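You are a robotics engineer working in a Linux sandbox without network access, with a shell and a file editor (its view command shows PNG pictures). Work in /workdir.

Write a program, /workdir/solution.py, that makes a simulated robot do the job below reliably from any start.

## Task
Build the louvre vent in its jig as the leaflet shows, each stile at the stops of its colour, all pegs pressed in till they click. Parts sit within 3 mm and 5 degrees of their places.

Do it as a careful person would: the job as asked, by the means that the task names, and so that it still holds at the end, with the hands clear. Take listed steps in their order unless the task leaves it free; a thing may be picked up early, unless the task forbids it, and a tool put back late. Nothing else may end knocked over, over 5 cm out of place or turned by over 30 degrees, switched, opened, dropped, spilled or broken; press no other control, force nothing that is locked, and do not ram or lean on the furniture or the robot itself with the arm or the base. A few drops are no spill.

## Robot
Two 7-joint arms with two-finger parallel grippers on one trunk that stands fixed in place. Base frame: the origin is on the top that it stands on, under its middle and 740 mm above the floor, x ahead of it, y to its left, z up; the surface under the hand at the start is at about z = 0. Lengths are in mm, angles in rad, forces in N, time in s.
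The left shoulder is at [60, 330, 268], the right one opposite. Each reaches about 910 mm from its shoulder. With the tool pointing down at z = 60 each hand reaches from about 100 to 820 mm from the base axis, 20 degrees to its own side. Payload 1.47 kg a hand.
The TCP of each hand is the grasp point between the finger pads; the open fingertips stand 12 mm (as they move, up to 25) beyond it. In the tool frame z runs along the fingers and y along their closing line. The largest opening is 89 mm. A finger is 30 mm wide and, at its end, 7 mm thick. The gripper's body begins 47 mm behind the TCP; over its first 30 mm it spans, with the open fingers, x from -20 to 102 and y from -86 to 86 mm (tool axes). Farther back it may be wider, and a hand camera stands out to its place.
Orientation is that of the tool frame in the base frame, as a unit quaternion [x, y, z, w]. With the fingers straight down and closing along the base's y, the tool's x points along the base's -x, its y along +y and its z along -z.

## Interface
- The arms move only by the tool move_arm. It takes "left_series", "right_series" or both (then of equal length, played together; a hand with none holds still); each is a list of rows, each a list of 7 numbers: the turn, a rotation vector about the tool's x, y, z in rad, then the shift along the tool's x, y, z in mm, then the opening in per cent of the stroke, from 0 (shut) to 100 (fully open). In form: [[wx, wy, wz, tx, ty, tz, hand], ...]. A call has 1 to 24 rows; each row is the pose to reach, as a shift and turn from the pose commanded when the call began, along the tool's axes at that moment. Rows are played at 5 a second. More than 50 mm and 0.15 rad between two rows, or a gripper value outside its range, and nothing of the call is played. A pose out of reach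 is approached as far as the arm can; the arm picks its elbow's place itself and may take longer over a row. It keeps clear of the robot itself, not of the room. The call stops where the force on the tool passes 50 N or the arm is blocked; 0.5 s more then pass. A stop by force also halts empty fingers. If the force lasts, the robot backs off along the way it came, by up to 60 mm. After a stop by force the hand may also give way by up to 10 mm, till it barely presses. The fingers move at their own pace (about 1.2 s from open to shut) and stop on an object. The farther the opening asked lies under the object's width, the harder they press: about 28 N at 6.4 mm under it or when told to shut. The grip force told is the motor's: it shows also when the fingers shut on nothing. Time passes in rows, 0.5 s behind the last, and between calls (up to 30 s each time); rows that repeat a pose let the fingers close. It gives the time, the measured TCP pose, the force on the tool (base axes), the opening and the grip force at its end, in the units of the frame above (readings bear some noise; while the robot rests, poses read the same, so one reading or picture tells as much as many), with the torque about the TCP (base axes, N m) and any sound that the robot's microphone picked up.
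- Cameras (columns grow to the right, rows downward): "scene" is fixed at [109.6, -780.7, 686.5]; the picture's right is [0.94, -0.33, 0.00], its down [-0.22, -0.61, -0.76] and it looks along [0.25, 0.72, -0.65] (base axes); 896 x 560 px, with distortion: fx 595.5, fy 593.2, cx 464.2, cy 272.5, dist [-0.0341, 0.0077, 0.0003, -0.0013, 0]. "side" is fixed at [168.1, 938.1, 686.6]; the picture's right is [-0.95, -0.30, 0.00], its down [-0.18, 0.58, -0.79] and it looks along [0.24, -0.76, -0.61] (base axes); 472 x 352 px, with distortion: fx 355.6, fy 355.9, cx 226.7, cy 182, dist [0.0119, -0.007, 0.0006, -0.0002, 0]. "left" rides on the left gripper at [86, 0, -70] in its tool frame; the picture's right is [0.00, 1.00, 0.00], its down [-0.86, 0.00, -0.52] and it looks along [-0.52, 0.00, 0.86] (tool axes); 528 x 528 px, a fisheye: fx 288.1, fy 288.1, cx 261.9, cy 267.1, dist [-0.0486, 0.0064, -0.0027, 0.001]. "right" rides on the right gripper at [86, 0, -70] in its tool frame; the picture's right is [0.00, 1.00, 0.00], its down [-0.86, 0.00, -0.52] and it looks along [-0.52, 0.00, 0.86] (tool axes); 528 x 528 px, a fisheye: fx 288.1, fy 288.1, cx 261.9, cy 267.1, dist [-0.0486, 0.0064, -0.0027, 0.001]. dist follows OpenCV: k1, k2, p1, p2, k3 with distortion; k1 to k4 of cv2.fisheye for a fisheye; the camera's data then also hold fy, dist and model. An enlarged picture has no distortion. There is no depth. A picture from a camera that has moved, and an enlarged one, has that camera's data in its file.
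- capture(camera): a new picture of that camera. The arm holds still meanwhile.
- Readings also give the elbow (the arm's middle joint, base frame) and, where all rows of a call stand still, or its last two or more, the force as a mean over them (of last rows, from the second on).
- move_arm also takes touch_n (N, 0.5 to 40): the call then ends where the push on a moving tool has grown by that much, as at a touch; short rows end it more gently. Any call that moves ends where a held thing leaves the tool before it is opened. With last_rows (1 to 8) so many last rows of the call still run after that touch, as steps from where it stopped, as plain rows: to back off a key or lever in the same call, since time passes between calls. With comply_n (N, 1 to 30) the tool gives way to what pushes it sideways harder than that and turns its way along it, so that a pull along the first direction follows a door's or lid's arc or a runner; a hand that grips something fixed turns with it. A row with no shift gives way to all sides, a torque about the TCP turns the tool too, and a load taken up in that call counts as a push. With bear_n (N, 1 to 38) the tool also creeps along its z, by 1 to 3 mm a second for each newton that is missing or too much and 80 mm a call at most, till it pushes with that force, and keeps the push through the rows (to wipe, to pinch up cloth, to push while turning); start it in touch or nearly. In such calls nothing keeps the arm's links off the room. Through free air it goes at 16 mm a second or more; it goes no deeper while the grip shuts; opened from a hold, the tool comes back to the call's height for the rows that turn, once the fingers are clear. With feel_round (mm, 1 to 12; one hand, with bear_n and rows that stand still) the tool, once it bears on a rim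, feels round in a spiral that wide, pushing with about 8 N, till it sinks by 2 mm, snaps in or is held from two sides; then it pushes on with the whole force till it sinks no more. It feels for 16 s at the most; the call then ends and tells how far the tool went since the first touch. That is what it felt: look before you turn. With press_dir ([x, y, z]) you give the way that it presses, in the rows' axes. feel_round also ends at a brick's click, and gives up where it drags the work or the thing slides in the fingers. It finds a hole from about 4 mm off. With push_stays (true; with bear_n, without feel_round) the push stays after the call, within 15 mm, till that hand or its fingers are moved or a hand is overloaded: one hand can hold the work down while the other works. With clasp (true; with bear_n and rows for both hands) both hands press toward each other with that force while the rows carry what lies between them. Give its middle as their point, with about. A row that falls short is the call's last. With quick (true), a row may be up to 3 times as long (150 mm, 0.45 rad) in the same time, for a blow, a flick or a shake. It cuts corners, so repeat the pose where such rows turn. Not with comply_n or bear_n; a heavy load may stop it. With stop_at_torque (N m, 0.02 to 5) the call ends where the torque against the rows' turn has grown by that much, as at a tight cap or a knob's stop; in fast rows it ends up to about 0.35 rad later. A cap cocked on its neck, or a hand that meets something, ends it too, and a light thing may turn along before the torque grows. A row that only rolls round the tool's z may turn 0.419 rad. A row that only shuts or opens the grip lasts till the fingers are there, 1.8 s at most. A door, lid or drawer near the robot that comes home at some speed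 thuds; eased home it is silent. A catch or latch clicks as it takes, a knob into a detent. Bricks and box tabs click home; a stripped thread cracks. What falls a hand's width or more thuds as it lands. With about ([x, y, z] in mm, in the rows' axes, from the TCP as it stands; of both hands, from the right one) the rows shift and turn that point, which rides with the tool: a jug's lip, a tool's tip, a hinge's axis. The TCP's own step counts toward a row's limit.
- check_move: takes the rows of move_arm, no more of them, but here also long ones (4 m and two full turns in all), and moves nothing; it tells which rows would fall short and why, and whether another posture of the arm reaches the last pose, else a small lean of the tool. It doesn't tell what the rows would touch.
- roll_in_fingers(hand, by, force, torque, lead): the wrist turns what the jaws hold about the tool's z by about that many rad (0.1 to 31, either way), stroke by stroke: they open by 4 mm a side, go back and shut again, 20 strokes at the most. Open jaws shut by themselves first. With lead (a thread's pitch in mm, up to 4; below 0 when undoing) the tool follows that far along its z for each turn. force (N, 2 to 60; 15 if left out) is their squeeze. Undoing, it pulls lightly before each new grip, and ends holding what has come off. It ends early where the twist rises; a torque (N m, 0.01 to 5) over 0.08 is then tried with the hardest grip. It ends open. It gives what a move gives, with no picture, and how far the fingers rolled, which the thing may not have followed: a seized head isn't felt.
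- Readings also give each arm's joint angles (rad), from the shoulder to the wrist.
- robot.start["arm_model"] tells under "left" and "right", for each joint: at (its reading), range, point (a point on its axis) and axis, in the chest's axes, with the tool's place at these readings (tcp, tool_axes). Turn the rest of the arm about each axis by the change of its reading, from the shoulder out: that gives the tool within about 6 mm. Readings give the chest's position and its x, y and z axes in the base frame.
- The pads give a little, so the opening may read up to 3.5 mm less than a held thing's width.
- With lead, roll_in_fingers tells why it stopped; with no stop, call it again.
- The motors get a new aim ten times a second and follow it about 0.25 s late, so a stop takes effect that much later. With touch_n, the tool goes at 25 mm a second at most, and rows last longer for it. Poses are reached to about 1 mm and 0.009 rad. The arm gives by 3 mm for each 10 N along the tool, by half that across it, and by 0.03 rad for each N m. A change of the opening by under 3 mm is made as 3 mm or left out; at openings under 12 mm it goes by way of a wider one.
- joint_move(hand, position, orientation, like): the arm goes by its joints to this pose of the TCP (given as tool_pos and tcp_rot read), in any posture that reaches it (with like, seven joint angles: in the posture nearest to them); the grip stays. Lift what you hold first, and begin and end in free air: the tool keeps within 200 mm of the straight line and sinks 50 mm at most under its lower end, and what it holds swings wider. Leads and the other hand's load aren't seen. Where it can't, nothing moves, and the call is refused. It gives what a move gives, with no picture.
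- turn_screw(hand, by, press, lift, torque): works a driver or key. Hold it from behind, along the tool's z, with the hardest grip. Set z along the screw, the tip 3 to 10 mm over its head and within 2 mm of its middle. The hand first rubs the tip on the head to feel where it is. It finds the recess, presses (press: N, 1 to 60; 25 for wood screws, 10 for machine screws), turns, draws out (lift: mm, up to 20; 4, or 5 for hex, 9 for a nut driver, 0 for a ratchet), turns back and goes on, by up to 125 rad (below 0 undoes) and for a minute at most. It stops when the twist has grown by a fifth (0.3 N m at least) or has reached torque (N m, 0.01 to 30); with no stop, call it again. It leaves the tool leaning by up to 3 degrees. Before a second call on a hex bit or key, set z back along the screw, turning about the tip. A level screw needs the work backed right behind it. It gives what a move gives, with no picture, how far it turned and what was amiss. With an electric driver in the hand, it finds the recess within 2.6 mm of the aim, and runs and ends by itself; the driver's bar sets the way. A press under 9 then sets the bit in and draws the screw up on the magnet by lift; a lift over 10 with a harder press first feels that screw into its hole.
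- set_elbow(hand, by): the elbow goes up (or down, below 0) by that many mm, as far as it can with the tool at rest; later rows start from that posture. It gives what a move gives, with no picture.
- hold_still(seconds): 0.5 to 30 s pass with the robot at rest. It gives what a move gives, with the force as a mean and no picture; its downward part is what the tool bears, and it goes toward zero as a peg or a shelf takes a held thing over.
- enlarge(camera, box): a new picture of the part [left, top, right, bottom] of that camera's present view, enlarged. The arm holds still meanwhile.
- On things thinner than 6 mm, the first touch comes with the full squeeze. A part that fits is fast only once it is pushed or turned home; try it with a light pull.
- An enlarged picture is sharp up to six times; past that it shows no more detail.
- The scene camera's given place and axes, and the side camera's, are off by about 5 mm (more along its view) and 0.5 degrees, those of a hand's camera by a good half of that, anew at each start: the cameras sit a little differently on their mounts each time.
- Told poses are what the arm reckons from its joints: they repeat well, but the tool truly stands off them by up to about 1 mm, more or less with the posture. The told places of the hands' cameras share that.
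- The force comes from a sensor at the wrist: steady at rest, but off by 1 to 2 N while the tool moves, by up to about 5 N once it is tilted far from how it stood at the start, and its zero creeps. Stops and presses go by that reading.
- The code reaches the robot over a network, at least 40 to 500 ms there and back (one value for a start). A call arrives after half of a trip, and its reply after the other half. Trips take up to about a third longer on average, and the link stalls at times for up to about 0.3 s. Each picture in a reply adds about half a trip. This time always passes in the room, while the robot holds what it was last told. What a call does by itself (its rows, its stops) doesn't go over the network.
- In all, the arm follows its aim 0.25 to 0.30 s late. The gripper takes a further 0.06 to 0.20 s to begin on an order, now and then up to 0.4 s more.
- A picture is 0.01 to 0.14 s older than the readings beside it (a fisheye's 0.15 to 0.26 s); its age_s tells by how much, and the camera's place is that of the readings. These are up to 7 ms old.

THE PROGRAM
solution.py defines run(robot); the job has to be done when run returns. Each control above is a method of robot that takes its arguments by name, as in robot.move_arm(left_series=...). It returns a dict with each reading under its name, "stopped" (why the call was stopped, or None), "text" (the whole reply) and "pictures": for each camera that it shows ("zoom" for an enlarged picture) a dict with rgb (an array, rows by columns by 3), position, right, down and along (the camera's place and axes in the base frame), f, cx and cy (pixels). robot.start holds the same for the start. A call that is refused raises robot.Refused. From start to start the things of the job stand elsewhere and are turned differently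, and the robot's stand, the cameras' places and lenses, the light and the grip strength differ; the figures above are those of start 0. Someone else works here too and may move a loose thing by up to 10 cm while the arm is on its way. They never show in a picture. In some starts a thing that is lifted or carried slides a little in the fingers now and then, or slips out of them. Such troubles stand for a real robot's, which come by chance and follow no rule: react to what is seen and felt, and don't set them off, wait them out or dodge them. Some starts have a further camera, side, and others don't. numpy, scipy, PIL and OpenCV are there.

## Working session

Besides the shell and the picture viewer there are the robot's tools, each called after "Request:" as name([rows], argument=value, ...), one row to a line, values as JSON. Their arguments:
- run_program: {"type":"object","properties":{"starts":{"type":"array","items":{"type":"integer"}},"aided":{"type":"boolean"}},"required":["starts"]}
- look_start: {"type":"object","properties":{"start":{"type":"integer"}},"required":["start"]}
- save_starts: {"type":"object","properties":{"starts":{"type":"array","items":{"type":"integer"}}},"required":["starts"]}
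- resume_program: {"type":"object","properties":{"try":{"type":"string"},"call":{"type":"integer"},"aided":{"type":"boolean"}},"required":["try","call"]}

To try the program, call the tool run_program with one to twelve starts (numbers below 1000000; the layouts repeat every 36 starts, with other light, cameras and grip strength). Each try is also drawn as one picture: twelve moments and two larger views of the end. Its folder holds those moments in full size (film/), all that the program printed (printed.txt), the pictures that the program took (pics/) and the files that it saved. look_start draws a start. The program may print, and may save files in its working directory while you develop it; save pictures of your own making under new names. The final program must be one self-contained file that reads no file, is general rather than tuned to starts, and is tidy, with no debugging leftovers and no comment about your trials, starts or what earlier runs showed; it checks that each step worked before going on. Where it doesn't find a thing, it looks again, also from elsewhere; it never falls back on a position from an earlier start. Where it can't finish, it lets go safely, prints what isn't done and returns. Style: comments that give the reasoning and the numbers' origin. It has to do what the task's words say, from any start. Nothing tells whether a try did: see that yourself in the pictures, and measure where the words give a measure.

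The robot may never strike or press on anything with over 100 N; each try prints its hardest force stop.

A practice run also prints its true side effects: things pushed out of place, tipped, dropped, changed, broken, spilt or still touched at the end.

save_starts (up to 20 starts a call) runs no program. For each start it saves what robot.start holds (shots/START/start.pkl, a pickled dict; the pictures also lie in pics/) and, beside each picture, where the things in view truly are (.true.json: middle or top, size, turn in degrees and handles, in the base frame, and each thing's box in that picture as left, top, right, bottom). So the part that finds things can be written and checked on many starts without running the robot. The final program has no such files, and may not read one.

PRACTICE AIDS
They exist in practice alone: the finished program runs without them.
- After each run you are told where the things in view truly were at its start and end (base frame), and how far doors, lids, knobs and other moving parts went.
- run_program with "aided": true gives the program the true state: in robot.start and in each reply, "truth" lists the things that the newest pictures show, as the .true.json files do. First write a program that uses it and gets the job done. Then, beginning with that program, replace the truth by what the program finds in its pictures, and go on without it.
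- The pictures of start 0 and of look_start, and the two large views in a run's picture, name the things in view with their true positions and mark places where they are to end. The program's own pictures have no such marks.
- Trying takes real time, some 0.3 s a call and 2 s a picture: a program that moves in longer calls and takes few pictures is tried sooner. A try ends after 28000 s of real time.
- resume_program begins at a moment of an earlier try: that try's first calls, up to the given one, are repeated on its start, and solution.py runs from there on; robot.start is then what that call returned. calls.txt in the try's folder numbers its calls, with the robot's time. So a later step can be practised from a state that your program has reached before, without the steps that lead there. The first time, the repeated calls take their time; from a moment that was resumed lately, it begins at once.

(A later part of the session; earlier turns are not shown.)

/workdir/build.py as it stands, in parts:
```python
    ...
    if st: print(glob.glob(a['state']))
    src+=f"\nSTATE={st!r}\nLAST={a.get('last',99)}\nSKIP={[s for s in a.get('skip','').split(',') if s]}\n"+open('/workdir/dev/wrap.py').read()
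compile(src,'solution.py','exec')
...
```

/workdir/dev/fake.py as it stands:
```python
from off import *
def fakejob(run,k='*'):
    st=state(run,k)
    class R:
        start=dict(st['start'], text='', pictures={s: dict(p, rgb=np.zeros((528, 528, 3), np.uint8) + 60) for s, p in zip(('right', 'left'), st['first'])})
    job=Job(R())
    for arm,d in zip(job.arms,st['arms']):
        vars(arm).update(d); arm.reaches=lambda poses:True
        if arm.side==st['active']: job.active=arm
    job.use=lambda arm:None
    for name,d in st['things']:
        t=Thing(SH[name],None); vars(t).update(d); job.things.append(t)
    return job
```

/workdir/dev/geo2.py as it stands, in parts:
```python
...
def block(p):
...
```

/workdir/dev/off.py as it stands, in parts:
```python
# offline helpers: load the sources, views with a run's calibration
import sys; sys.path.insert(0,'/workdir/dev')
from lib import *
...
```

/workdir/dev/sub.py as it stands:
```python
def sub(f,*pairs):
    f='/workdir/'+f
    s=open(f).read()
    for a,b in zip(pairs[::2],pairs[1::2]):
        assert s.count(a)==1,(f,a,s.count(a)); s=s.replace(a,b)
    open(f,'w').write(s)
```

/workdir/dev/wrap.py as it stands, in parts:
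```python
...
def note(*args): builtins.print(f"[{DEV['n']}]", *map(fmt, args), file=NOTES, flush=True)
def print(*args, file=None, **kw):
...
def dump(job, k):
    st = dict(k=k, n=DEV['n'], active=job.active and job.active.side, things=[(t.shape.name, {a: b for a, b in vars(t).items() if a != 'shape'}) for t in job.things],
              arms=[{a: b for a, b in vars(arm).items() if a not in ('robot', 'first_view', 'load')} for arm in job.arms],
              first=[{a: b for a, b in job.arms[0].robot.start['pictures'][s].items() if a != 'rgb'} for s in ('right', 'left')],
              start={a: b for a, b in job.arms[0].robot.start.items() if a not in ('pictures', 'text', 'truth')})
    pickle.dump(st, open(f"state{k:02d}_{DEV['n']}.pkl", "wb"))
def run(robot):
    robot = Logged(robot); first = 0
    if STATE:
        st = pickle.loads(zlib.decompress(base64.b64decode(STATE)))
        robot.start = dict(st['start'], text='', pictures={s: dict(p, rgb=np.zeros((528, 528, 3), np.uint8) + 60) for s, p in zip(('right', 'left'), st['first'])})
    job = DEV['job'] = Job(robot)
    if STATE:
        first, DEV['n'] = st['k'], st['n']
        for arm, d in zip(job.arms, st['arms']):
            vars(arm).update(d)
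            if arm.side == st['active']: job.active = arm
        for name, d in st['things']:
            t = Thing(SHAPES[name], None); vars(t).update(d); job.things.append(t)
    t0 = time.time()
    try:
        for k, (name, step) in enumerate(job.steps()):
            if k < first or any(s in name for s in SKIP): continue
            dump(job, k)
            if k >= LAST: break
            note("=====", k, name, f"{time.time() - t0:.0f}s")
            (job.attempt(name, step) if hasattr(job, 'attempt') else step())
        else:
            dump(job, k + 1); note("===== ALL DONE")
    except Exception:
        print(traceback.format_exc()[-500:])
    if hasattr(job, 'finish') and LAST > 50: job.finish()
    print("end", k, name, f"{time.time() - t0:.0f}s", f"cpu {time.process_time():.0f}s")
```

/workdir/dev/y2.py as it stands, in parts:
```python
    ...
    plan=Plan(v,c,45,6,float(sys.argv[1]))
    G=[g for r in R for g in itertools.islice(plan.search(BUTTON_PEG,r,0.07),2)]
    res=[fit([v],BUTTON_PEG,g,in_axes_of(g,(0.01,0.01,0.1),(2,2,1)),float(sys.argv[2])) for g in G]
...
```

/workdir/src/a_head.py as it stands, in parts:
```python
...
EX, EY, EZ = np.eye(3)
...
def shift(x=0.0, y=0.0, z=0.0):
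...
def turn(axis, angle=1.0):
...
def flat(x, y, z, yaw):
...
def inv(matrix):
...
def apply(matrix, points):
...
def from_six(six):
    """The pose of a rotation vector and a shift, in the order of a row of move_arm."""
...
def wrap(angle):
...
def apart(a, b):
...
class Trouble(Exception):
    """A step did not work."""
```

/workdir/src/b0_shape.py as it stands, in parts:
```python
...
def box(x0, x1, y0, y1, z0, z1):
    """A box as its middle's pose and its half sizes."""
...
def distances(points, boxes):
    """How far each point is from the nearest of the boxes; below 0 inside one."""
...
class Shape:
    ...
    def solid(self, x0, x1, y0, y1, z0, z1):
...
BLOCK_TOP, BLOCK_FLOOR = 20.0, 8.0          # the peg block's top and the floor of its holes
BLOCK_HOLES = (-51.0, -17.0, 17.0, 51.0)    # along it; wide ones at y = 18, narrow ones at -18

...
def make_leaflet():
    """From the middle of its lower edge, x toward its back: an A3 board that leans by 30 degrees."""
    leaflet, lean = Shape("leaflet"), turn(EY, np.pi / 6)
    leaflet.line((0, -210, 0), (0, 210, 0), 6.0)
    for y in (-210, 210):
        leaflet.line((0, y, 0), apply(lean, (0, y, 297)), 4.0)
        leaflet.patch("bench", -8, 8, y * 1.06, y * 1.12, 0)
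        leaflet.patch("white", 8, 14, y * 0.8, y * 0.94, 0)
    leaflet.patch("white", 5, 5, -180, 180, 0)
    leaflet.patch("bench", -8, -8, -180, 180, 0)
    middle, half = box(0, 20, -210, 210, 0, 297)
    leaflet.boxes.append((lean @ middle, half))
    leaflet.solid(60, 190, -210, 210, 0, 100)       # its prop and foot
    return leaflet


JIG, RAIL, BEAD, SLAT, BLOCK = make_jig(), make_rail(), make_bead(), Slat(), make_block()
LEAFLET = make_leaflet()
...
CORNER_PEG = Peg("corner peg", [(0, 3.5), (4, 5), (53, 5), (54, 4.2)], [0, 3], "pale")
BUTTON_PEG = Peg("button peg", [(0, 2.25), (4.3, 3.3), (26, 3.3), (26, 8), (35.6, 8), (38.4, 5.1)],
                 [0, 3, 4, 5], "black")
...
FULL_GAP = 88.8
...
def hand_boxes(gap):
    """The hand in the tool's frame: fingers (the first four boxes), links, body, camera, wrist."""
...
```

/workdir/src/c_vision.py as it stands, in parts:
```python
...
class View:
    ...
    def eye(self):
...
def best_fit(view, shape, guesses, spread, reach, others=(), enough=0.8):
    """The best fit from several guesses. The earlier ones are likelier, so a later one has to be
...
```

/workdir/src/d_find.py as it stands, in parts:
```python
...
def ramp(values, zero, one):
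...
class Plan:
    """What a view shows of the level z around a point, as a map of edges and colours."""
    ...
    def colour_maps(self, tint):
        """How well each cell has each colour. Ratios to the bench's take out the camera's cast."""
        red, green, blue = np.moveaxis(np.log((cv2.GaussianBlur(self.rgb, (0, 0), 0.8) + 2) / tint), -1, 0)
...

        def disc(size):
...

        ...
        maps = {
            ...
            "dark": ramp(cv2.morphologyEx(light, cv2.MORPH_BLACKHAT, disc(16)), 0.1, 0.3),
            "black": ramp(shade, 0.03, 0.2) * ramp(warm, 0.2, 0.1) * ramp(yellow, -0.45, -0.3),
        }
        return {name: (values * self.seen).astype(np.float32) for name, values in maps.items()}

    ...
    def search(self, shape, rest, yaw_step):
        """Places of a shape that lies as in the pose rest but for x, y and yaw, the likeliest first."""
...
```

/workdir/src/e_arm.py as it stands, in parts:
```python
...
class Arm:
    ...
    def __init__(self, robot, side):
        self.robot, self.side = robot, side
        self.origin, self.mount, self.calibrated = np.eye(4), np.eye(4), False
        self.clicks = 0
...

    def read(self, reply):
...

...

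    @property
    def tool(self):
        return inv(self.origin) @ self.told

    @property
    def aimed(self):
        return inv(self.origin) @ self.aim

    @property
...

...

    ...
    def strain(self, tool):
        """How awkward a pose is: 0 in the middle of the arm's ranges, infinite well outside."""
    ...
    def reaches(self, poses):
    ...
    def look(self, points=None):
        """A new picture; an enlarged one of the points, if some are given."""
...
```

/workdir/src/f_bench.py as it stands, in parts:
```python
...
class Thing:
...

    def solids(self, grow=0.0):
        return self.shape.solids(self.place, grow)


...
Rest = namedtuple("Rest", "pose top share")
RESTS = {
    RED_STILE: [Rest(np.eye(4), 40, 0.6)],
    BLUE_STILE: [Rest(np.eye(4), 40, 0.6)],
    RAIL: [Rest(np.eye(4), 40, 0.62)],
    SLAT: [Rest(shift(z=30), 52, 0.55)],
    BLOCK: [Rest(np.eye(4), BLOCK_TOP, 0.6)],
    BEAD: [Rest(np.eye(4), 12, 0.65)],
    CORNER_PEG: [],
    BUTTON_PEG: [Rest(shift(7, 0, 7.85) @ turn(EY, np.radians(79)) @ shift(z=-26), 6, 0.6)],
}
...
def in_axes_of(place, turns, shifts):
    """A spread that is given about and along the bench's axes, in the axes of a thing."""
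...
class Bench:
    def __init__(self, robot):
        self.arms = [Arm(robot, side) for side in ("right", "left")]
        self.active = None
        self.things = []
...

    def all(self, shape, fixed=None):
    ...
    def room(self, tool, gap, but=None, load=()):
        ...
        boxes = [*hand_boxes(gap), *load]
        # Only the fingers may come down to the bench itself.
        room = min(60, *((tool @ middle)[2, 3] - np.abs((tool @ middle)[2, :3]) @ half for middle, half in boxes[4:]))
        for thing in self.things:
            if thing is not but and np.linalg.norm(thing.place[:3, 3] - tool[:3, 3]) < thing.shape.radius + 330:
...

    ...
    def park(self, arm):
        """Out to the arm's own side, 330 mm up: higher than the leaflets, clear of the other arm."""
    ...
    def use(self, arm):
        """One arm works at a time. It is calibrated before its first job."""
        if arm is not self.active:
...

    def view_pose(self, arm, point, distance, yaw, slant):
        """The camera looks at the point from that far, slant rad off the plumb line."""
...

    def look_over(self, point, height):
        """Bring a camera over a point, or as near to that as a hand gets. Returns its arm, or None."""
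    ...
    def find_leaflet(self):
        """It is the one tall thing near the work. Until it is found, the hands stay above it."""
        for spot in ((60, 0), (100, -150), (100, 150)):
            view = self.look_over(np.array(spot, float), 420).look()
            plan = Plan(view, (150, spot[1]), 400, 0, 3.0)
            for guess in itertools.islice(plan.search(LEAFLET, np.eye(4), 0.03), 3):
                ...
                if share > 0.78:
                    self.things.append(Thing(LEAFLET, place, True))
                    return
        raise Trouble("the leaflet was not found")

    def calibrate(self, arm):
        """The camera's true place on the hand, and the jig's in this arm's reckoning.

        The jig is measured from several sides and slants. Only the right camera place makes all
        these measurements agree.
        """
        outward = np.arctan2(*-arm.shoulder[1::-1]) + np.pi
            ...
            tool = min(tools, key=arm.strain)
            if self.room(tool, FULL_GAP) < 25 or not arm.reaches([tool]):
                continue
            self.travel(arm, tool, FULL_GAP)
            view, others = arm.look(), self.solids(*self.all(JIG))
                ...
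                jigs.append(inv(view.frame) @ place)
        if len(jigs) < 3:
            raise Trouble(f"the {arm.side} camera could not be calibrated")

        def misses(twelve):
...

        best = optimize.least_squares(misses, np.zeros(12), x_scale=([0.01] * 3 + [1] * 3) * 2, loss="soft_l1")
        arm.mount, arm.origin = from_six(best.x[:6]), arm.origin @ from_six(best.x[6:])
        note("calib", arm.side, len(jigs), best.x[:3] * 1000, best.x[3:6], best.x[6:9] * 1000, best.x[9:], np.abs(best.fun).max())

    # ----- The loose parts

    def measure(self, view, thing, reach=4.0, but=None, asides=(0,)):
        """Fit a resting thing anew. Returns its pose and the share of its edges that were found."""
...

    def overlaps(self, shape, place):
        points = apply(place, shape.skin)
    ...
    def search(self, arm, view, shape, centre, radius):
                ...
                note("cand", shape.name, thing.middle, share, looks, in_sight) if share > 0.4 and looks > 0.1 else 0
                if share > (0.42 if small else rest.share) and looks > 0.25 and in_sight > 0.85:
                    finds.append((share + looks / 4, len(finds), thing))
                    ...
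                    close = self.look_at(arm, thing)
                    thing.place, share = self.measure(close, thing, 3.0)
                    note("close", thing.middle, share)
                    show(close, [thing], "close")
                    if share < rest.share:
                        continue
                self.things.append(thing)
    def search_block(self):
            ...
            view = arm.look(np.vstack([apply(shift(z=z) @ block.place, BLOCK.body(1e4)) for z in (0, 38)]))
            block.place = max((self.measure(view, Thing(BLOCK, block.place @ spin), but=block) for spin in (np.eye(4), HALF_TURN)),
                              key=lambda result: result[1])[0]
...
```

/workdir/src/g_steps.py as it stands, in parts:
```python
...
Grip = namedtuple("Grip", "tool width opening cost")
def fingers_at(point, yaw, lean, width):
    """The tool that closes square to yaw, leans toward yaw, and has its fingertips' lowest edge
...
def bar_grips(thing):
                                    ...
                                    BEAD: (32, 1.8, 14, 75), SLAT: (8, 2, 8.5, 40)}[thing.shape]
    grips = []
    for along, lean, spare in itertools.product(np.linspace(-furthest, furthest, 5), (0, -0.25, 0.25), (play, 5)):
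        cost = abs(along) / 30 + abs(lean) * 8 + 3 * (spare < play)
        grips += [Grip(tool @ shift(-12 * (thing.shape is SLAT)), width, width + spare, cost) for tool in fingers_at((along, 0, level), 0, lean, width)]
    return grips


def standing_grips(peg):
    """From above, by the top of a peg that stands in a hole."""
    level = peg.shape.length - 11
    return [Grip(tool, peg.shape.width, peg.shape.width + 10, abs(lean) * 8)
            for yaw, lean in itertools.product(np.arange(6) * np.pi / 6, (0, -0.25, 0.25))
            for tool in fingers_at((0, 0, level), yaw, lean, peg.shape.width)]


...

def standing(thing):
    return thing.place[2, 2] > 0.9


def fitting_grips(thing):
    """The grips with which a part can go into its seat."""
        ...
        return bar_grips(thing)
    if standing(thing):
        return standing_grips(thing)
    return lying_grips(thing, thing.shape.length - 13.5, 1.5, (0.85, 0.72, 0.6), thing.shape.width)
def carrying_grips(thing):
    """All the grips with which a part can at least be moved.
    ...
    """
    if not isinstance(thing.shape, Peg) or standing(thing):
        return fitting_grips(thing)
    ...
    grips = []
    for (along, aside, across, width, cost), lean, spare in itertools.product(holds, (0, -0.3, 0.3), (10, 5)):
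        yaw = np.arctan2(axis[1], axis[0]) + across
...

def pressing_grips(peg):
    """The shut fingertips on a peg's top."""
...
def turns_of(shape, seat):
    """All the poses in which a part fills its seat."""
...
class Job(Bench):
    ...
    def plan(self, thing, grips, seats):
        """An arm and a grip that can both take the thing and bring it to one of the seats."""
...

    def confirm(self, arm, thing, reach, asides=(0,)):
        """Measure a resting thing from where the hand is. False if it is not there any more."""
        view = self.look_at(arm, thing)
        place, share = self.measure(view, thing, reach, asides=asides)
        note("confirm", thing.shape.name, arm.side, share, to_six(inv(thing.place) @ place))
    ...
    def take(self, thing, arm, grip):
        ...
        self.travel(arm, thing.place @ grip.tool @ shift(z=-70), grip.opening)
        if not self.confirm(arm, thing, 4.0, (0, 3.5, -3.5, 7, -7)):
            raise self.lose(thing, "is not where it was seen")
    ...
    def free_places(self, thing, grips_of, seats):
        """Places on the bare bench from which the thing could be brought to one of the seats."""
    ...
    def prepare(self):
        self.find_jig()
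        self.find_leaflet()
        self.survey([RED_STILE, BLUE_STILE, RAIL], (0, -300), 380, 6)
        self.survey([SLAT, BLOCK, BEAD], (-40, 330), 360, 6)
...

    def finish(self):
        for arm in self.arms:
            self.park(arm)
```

View /tmp/a.png

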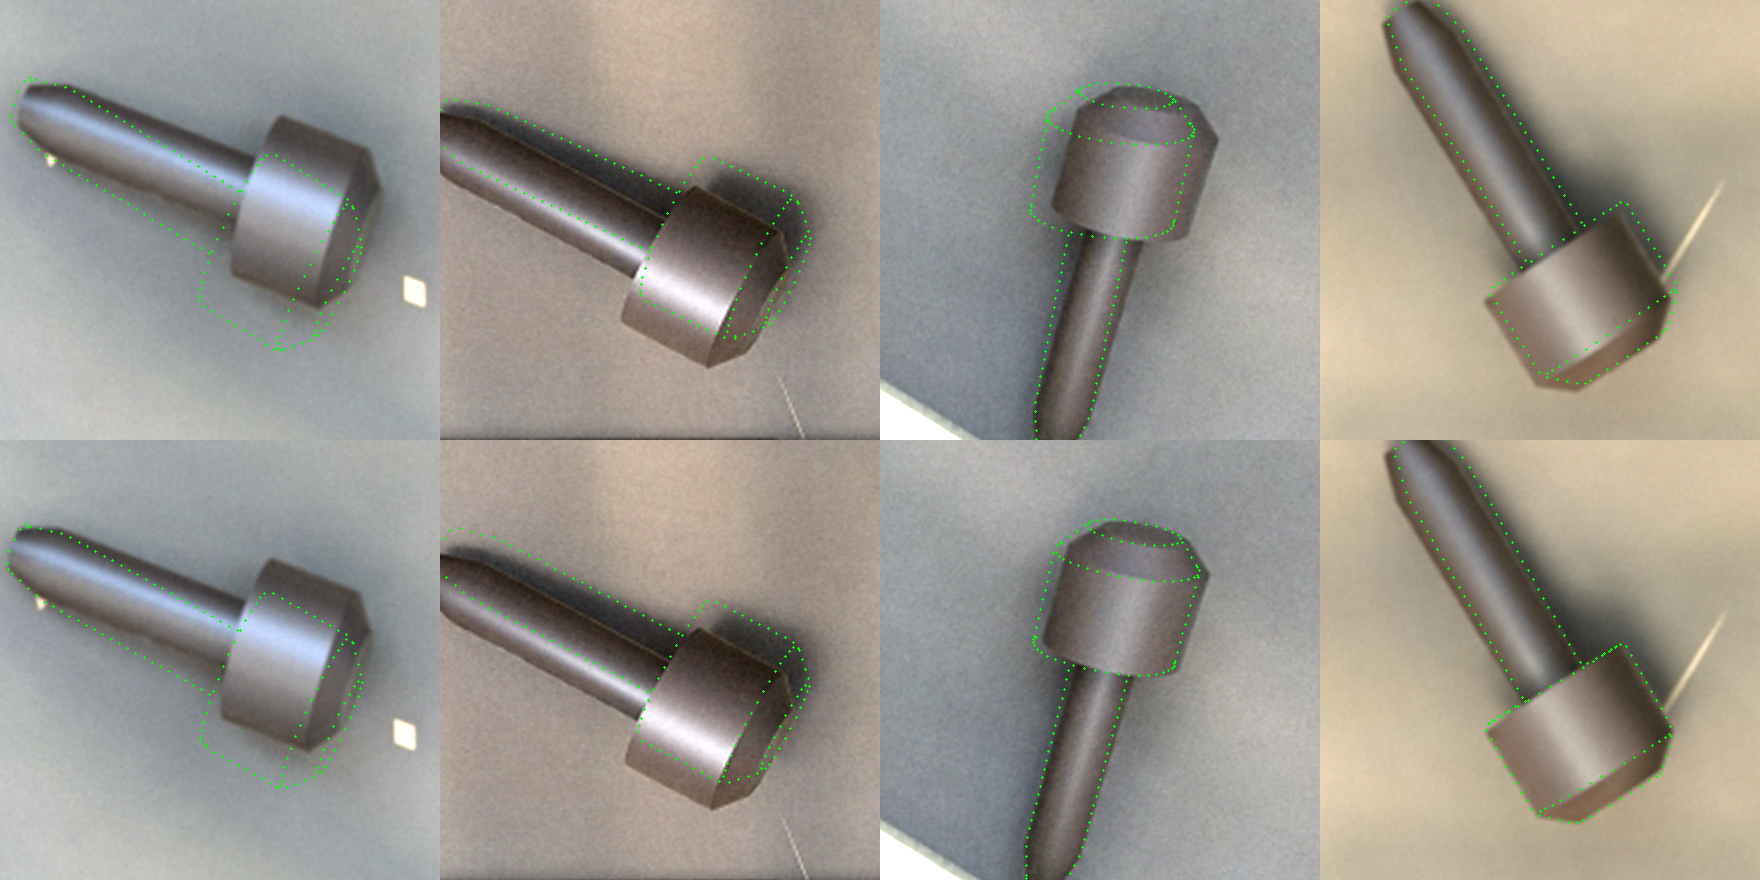

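```bash
cd /workdir && python3 - <<'E'
import sys; sys.path.insert(0,'/workdir/dev')
from sub import sub
sub('src/d_find.py','''            "black": ramp(shade, 0.03, 0.2) * ramp(warm, 0.2, 0.1) * ramp(yellow, -0.45, -0.3),
''','''            # A black peg has a highlight along its middle, so its flanks and shadow count for it.
            "black": cv2.dilate(ramp(shade, 0.03, 0.2) * ramp(warm, 0.2, 0.1) * ramp(yellow, -0.45, -0.3), disc(12)),
''')
E
python3 dev/y2.py 0.6 1.5; echo; python3 dev/y2.py 0.45 1.0
```

```text
3/50 0.79 79 23 54 20 | 3/51 0.75 75 17 48 22 | 3/52 0.32 42 26 34 26 | 3/53 0.34 70 24 34 23 | 3/57 0.72 71 27 57 30 | 3/58 0.42 68 31 43 31 | 3/59 0.24 21 23 18 21 | 3/63 0.4 67 19 49 23 | 3/64 0.32 25 29 20 20 | 3/65 0.19 24 18 23 19 | 3/69 0.29 77 28 51 24 | 3/70 0.36 18 17 18 13 | 3/74 0.72 71 22 57 24 | 4/50 0.79 78 38 57 41 | 4/51 0.68 67 18 58 17 | 4/52 0.3 45 25 66 29 | 4/56 0.28 52 23 68 35 | 4/60 0.26 26 42 32 30 | 4/61 0.27 63 27 25 21 | 4/65 0.3 39 37 36 38 | 4/66 0.34 48 28 67 30 | 4/67 0.33 50 35 68 33 | 4/68 0.2 20 19 20 19 | 4/72 0.31 37 25 65 24 | 4/73 0.28 29 21 34 31 | 6/54 0.78 77 23 56 25 | 6/55 0.84 84 37 39 24 | 6/56 0.76 45 29 42 28 | 6/60 0.79 79 30 63 31 | 9/50 0.75 53 21 65 23 | 9/51 0.79 27 37 20 28 | 9/52 0.78 78 30 57 27 | 9/53 0.36 53 24 58 24 | 9/57 0.69 74 32 61 34 | 11/41 0.61 52 24 50 30 | 11/42 0.67 67 30 34 23 | 11/43 0.37 37 30 37 45 | 11/44 0.23 46 25 43 20 | 11/48 0.76 76 24 51 26 | 11/49 0.67 67 19 52 26 | 12/50 0.82 82 30 59 28 | 12/51 0.81 81 27 58 27 | 12/52 0.37 70 78 59 56 | 12/53 0.76 76 33 66 31 | 12/57 0.77 79 54 52 43 | 16/62 0.85 84 25 56 26 | 16/63 0.77 48 31 62 21 | 16/64 0.34 83 29 46 36 | 16/65 0.37 83 27 46 29 | 16/66 0.25 33 28 31 29 | 16/70 0.83 59 37 50 39 | 19/41 0.78 78 22 49 26 | 19/42 0.83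 83 21 52 22 | 19/43 0.39 56 33 55 27 | 19/47 0.31 28 27 26 25 | 19/48 0.22 70 27 58 25 | 19/52 0.3 77 30 60 25 | 19/53 0.3 78 30 61 33 | 19/57 0.33 30 27 31 40 | 19/58 0.23 22 16 20 19 | 19/59 0.38 21 38 38 36 | 19/60 0.3 31 31 35 34 | 19/61 0.18 24 23 15 20 | 19/62 0.34 35 32 37 34 | 19/66 0.83 83 43 59 38 | 31.839409828186035

3/50 0.79 79 21 55 23 | 3/51 0.75 75 19 48 50 | 3/52 0.32 43 25 50 35 | 3/53 0.34 70 32 35 25 | 3/57 0.72 72 40 57 35 | 3/58 0.42 69 43 61 36 | 3/59 0.24 20 20 19 27 | 3/63 0.4 67 19 49 24 | 3/64 0.32 22 30 29 20 | 3/65 0.19 34 19 32 31 | 3/69 0.29 77 29 51 27 | 3/70 0.36 16 16 18 10 | 3/74 0.72 71 21 57 24 | 4/50 0.79 78 38 57 41 | 4/51 0.68 67 20 58 39 | 4/52 0.3 50 22 66 27 | 4/56 0.28 52 32 67 35 | 4/60 0.26 26 42 49 41 | 4/61 0.27 63 31 25 50 | 4/65 0.3 39 36 37 36 | 4/66 0.34 47 26 67 29 | 4/67 0.33 49 35 68 25 | 4/68 0.2 17 19 20 20 | 4/72 0.31 44 26 65 25 | 4/73 0.28 27 30 32 31 | 6/54 0.78 77 26 56 59 | 6/55 0.84 84 29 40 31 | 6/56 0.76 44 29 42 41 | 6/60 0.79 79 33 64 29 | 9/50 0.75 75 28 65 43 | 9/51 0.79 28 32 30 30 | 9/52 0.78 78 30 57 29 | 9/53 0.36 51 35 57 54 | 9/57 0.69 74 32 58 61 | 11/41 0.61 52 23 42 24 | 11/42 0.67 67 22 33 55 | 11/43 0.37 29 59 37 28 | 11/44 0.23 46 24 43 36 | 11/48 0.76 75 19 50 31 | 11/49 0.67 67 23 52 30 | 12/50 0.82 82 33 59 61 | 12/51 0.81 81 28 58 24 | 12/52 0.37 70 78 58 56 | 12/53 0.76 76 28 65 46 | 12/57 0.77 79 77 53 65 | 16/62 0.85 84 25 61 32 | 16/63 0.77 77 39 65 34 | 16/64 0.34 83 32 68 62 | 16/65 0.37 83 33 67 63 | 16/66 0.25 27 33 31 26 | 16/70 0.83 59 31 51 45 | 19/41 0.78 78 21 49 48 | 19/42 0.83 83 23 52 34 | 19/43 0.39 56 41 37 28 | 19/47 0.31 28 29 26 27 | 19/48 0.22 70 31 58 25 | 19/52 0.3 77 26 60 27 | 19/53 0.3 78 30 61 28 | 19/57 0.33 25 36 40 38 | 19/58 0.23 23 32 29 23 | 19/59 0.38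 23 38 36 38 | 19/60 0.3 33 32 34 33 | 19/61 0.18 23 17 18 18 | 19/62 0.34 37 34 38 34 | 19/66 0.83 83 43 59 38 | 41.690518617630005
```

```bash
cd /workdir && python3 - <<'E'
s=open('/workdir/dev/y2.py').read()
a=s.index('    G=[g for r'); b=s.index('    print(f')
s=s[:a]+'''    G=[g for r in R for g in itertools.islice(plan.search(BUTTON_PEG,r,0.07),1)]
    res=[]
    for g in G:
        gs=[g@shift(0,a,19)@turn(EX,b)@shift(z=-19) for a in (0,1.3,-1.3,2.6,-2.6) for b in (0,0.08,-0.08)]
        res.append(best_fit(v,BUTTON_PEG,gs,in_axes_of(g,(0.01,0.01,0.1),(2,2,1)),float(sys.argv[2]),enough=0.65))
'''+s[b:]
open('/workdir/dev/y2.py','w').write(s)
E
python3 dev/y2.py 0.6 1.0
```

```text
3/50 0.79 79 55 | 3/51 0.75 75 48 | 3/52 0.32 65 56 | 3/53 0.34 70 51 | 3/57 0.72 72 57 | 3/58 0.42 69 61 | 3/59 0.24 26 22 | 3/63 0.4 67 49 | 3/64 0.32 25 23 | 3/65 0.19 24 23 | 3/69 0.29 77 51 | 3/70 0.36 22 18 | 3/74 0.72 71 57 | 4/50 0.79 78 57 | 4/51 0.68 67 58 | 4/52 0.3 49 66 | 4/56 0.28 51 67 | 4/60 0.26 31 61 | 4/61 0.27 64 51 | 4/65 0.3 39 36 | 4/66 0.34 47 67 | 4/67 0.33 50 66 | 4/68 0.2 20 20 | 4/72 0.31 44 65 | 4/73 0.28 30 33 | 6/54 0.78 77 56 | 6/55 0.84 84 57 | 6/56 0.76 77 67 | 6/60 0.79 79 64 | 9/50 0.75 75 55 | 9/51 0.79 27 30 | 9/52 0.78 78 57 | 9/53 0.36 71 57 | 9/57 0.69 74 59 | 11/41 0.61 62 50 | 11/42 0.67 67 55 | 11/43 0.37 38 45 | 11/44 0.23 67 48 | 11/48 0.76 76 51 | 11/49 0.67 67 52 | 12/50 0.82 82 59 | 12/51 0.81 81 58 | 12/52 0.37 71 59 | 12/53 0.76 76 66 | 12/57 0.77 79 52 | 16/62 0.85 84 56 | 16/63 0.77 77 62 | 16/64 0.34 83 68 | 16/65 0.37 83 67 | 16/66 0.25 33 31 | 16/70 0.83 83 68 | 19/41 0.78 78 49 | 19/42 0.83 83 53 | 19/43 0.39 66 55 | 19/47 0.31 28 33 | 19/48 0.22 70 58 | 19/52 0.3 77 60 | 19/53 0.3 78 61 | 19/57 0.33 27 31 | 19/58 0.23 23 20 | 19/59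 0.38 26 38 | 19/60 0.3 31 35 | 19/61 0.18 24 23 | 19/62 0.34 35 37 | 19/66 0.83 83 59 | 49.08547592163086
```

```bash
cd /workdir && cat > /tmp/e.py <<'E'
import sys; sys.path.insert(0,'/workdir/dev')
from sub import sub
def cut(f,a,b):
    s=open('/workdir/'+f).read(); return s[s.index(a):s.index(b) if b else None]
F='src/f_bench.py'
sub('src/b0_shape.py','''    leaflet.solid(60, 190, -210, 210, 0, 100)       # its prop and foot
''','''    leaflet.solid(0, LEAFLET_FOOT, -210, 210, 0, 4)
    leaflet.solid(100, LEAFLET_FOOT, -140, 140, 0, 160)     # its prop
''','''    middle, half = box(0, 20, -210, 210, 0, 297)''','''    middle, half = box(0, 8, -210, 210, 0, 297)''',
'''BLOCK_HOLES = (-51.0''','''LEAFLET_FOOT = 190.0                        # how far the leaflet's foot plate reaches back
BLOCK_HOLES = (-51.0''')
sub('src/e_arm.py','''        self.origin, self.mount, self.calibrated = np.eye(4), np.eye(4), False''','''        self.origin, self.mount = np.eye(4), np.eye(4)''')
sub(F,'''    CORNER_PEG: [],
    BUTTON_PEG: [Rest(shift(7, 0, 7.85) @ turn(EY, np.radians(79)) @ shift(z=-26), 6, 0.6)],''',
'''    CORNER_PEG: [Rest(shift(z=5) @ turn(EY, np.pi / 2) @ shift(z=-27), 5, 0.52)],
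    BUTTON_PEG: [Rest(shift(7, 0, 7.85) @ turn(EY, np.radians(79)) @ shift(z=-26), 6, 0.52),    # on tip and head
                 Rest(shift(7, 0, 8) @ turn(EY, np.pi / 2) @ shift(z=-26), 8, 0.52)],           # on its head's side''',
'''        self.arms = [Arm(robot, side) for side in ("right", "left")]
''','''        self.both = [Arm(robot, side) for side in ("right", "left")]
        self.arms = self.both           # those that can work at the jig
        self.back = np.inf              # the hands keep in front of this x
''',
'''        # Only the fingers may come down to the bench itself.
        room = min(60, *((tool @ middle)[2, 3] - np.abs((tool @ middle)[2, :3]) @ half for middle, half in boxes[4:]))
''','''        middles = np.array([(tool @ middle)[:3, 3] for middle, _ in boxes])
        spans = np.array([np.abs((tool @ middle)[:3, :3]) @ half for middle, half in boxes])
        # Only the fingers may come down to the bench itself.
        room = min(60, (middles - spans)[4:, 2].min(), self.back - (middles + spans)[:, 0].max())
''',
cut(F,'        """One arm works at a time.','    def view_pose'),'''        """One arm works at a time."""
        if arm is not self.active:
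            for other in self.both:
                if other is not arm:
                    self.park(other)
            self.active = arm

''',
'''            view = self.look_over(np.array(spot, float), 420).look()
            plan = Plan(view, (150, spot[1]), 400, 0, 3.0)''','''            arm = self.look_over(np.array(spot, float), 420)
            if arm is None:
                continue
            view = arm.look()
            plan = Plan(view, (150, spot[1]), 400, 0, 3.0)''',
'''                    self.things.append(Thing(LEAFLET, place, True))
''','''                    self.things.append(Thing(LEAFLET, place, True))
                    self.back = place[0, 3] + LEAFLET_FOOT      # a wall stands somewhere behind it
''',
'''        these measurements agree.
''','''        these measurements agree. False if the arm does not get to enough of these views.
''',
'''            if self.room(tool, FULL_GAP) < 25 or not arm.reaches([tool]):
                continue
''','''            if arm.strain(tool) == np.inf or self.room(tool, FULL_GAP) < 25:
                continue
            self.use(arm)
            if not arm.reaches([tool]):
                continue
''',
'''        if len(jigs) < 3:
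            raise Trouble(f"the {arm.side} camera could not be calibrated")
''','''        if len(jigs) < 4:
            return False
''',
cut(F,'        best = optimize.least_squares','        note("calib"'),'''        twelve = np.zeros(12)
        for loss in ("soft_l1", "cauchy"):      # the second all but ignores a view that was misread
            twelve = optimize.least_squares(misses, twelve, x_scale=([0.01] * 3 + [1] * 3) * 2, loss=loss, f_scale=2).x
        arm.mount, arm.origin = from_six(twelve[:6]), arm.origin @ from_six(twelve[6:])
''',
cut(F,'        note("calib"','    # ----- The loose parts'),'''        note("calib", arm.side, len(jigs), twelve[:3] * 1000, twelve[3:6], twelve[6:9] * 1000, twelve[9:], np.abs(misses(np.r_[twelve[:6], np.zeros(6)]))[:-6].reshape(-1, 6).max(1))
        return True

''',
cut(F,'    def measure(','    def overlaps('),'''    def guesses_for(self, view, thing):
        """Poses near a resting thing's own to start fits from, since a fit may catch a wrong edge."""
        shape = thing.shape
        if not isinstance(shape, Peg):
            return [thing.place @ shift(y=aside) for aside in (0, 3.5, -3.5, 7, -7)]
        if thing.standing:
            return [thing.place @ shift(x, y) for x, y in itertools.product((0, 2.5, -2.5), repeat=2)]
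        # A lying peg rolls, and its shadow is as dark as itself: it is searched for anew.
        plan, middle = Plan(view, thing.middle, 2 * shape.length * 0.55, thing.middle[2], 0.6), shift(z=shape.length / 2)
        finds = []
        for rest in RESTS[shape]:
            places = itertools.islice(plan.search(shape, rest.pose, 0.07), 4)
            finds += [place @ middle for place in places if apart(place @ middle, thing.place @ middle) < 15][:1]
        if shape is CORNER_PEG:     # its two ends look much alike
            finds += [place @ turn(EX, np.pi) for place in finds]
        return [place @ shift(y=aside) @ turn(EX, swing) @ inv(middle)
                for aside in (0, 1.3, -1.3, 2.6, -2.6) for swing in (0, 0.08, -0.08) for place in finds] or [thing.place]

    def measure(self, view, thing, reach, widely=False, but=None):
        """Fit a resting thing anew. Returns its pose and the share of its edges that were found."""
        spin = min(0.1, reach / thing.shape.radius)
        spread = in_axes_of(thing.place, (0.01, 0.01, spin), (reach, reach, 1.0))
        if thing.shape is SLAT:
            spread[[0, 1, 5]] = 0.06, 0, 1.5        # its slot in the rack lets it lean, but holds it level
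        guesses = self.guesses_for(view, thing) if widely else [thing.place]
        return best_fit(view, thing.shape, guesses, spread, reach, self.solids(thing, but))

''',
'''self.measure(close, thing, 3.0)''','''self.measure(close, thing, 1.5, widely=True)''',
'''                    if share < rest.share:
                        continue''','''                    if share < rest.share or self.overlaps(shape, thing.place):
                        continue''',
'''if share > (0.42 if small else rest.share) and looks > 0.25 and in_sight > 0.85:''','''if share > (0.42 if small else rest.share) and looks > 0.25 and in_sight > 0.85 and thing.middle[0] < self.back:''',
'''self.measure(view, Thing(BLOCK, block.place @ spin), but=block)''','''self.measure(view, Thing(BLOCK, block.place @ spin), 4.0, but=block)''',
'''    def solids(self, grow=0.0):
        return self.shape.solids(self.place, grow)
''','''    @property
    def standing(self):
        return self.place[2, 2] > 0.9

    def solids(self, grow=0.0):
        return self.shape.solids(self.place, grow)
''')
G='src/g_steps.py'
sub(G,'''def standing(thing):
    return thing.place[2, 2] > 0.9


''','','    if standing(thing):\n        return standing_grips','    if thing.standing:\n        return standing_grips','or standing(thing):','or thing.standing:',
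'def confirm(self, arm, thing, reach, asides=(0,)):','def confirm(self, arm, thing, reach, widely=False):',
'self.measure(view, thing, reach, asides=asides)','self.measure(view, thing, reach, widely)',
'self.confirm(arm, thing, 4.0, (0, 3.5, -3.5, 7, -7)):','self.confirm(arm, thing, 1.5 if thing.shape is BUTTON_PEG else 4.0, widely=True):',
'''        self.find_leaflet()
''','''        self.arms = [arm for arm in self.both[::-1] if self.calibrate(arm)]
        if not self.arms:
            raise Trouble("no hand gets round the jig to measure it")
        self.find_leaflet()
''','''    def finish(self):
        for arm in self.arms:''','''    def finish(self):
        for arm in self.both:''',
'itertools.product(holds, (0, -0.3, 0.3), (10, 5))','itertools.product(holds, (0, -0.3, 0.3, -0.55, 0.55), (10, 5))')
sub('dev/wrap.py','for arm in job.arms],','for arm in job.both], back=job.back, working=[a.side for a in job.arms],','job.arms[0].robot.start[\'pictures\']','job.both[0].robot.start[\'pictures\']','job.arms[0].robot.start.items()','job.both[0].robot.start.items()',
'''        for arm, d in zip(job.arms, st['arms']):''','''        job.back, job.arms = st['back'], [a for a in job.both if a.side in st['working']]
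        for arm, d in zip(job.both, st['arms']):''')
sub('dev/fake.py',"    for arm,d in zip(job.arms,st['arms']):","    job.back=st.get('back',385); job.arms=[a for a in job.both if a.side in st.get('working',('left','right'))]\n    for arm,d in zip(job.both,st['arms']):")
E
python3 /tmp/e.py && python3 build.py && cat > dev/y4.py <<'E'
from fake import *
import time
rng=np.random.default_rng(int(sys.argv[1]))
j=fakejob(sys.argv[2]); j.things=[t for t in j.things if t.fixed or t.shape is not BUTTON_PEG]
j.back=j.all(LEAFLET)[0].place[0,3]+190
bead=j.all(BEAD)[1]; seat=bead.place@shift(54,0,2); seats=turns_of(BUTTON_PEG,seat)
n=0;bad=0;direct=0
while n<60:
    p=flat(rng.uniform(-20,345),rng.uniform(100,330),0,rng.uniform(0,6.3))@RESTS[BUTTON_PEG][0].pose
    d=distances(apply(p,BUTTON_PEG.skin),j.solids()).min()
    if d<1.3 or d>25: continue
    n+=1; t=Thing(BUTTON_PEG,p); j.things.append(t)
    if j.plan(t,fitting_grips(t),seats): direct+=1
    else:
        pl=j.free_places(t,fitting_grips,seats); c=j.plan(t,carrying_grips(t),pl)
        if not c: bad+=1; print('bad',t.middle.round(),np.degrees(np.arctan2(p[1,2],p[0,2])).round(),round(d,1))
    j.things.remove(t)
print(n,direct,bad,j.all(LEAFLET)[0].place[:3,3],j.all(BLOCK)[0].middle)
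E
(python3 dev/y4.py 1 014_start1 & python3 dev/y4.py 2 014_start2 & python3 dev/y4.py 3 014_start5; wait)
```

```text
bad [326. 172.   7.] 153.0 19.7
bad [ 94. 172.   7.] -152.0 4.6
bad [242. 164.   7.] 48.0 2.0
bad [307. 163.   7.] -4.0 12.9
bad [280. 177.   7.] -111.0 12.6
60 26 5 [183.   -62.51   4.48] [123.68 264.36  10.02]
bad [123. 182.   7.] -101.0 3.0
bad [333. 219.   7.] -25.0 10.9
bad [ 30. 178.   7.] 109.0 2.4
60 25 3 [208.28 -16.59   3.95] [ 71.98 237.29   9.7 ]
bad [335. 179.   7.] -118.0 5.4
60 23 1 [197.44 -49.05   4.02] [124.55 264.48   9.33]
```

```bash
cd /workdir && cat > /tmp/e.py <<'E'
import sys; sys.path.insert(0,'/workdir/dev')
from sub import sub
def cut(f,a,b):
    s=open('/workdir/'+f).read(); return s[s.index(a):s.index(b) if b else None]
G='src/g_steps.py'
sub(G,cut(G,'    grips = []\n    for (along, aside','def pressing_grips'),'''    grips = []
    for (along, aside, across, width, cost), lean, (askew, spare, extra) in itertools.product(
            holds, (0, -0.3, 0.3, -0.55, 0.55), ((0, 10, 0), (0, 5, 1), (0.45, 11, 5), (-0.45, 11, 5))):
        if askew and across:
            continue        # pads that come askew turn a peg by its sides, but squeeze it out by its ends
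        yaw = np.arctan2(axis[1], axis[0]) + across + askew
        point = apply(flat(*apply(thing.place, along * EZ)[:2], 1.2, yaw), aside * EX)
        tools = [inv(thing.place) @ tool for tool in fingers_at(point, yaw, lean, width)]
        if distances(apply(inv(tools[0]), peg.skin), hand_boxes(width + spare)).min() > 1:
            grips += [Grip(tool, width, width + spare, cost + extra + abs(lean) * 4) for tool in tools]
    return grips


''')
E
python3 /tmp/e.py; time (python3 dev/y4.py 1 014_start1 & python3 dev/y4.py 2 014_start2 & python3 dev/y4.py 3 014_start5; wait)
```

```text
bad [335. 179.   7.] -118.0 5.4
60 23 1 [197.44 -49.05   4.02] [124.55 264.48   9.33]
bad [123. 182.   7.] -101.0 3.0
bad [ 30. 178.   7.] 109.0 2.4
60 25 2 [208.28 -16.59   3.95] [ 71.98 237.29   9.7 ]
bad [ 94. 172.   7.] -152.0 4.6
bad [307. 163.   7.] -4.0 12.9
60 26 2 [183.   -62.51   4.48] [123.68 264.36  10.02]
real	3m2.094s
user	5m34.431s
sys	0m0.308s
```

```bash
cd /workdir && python3 build.py && nproc
```

```text
2
```

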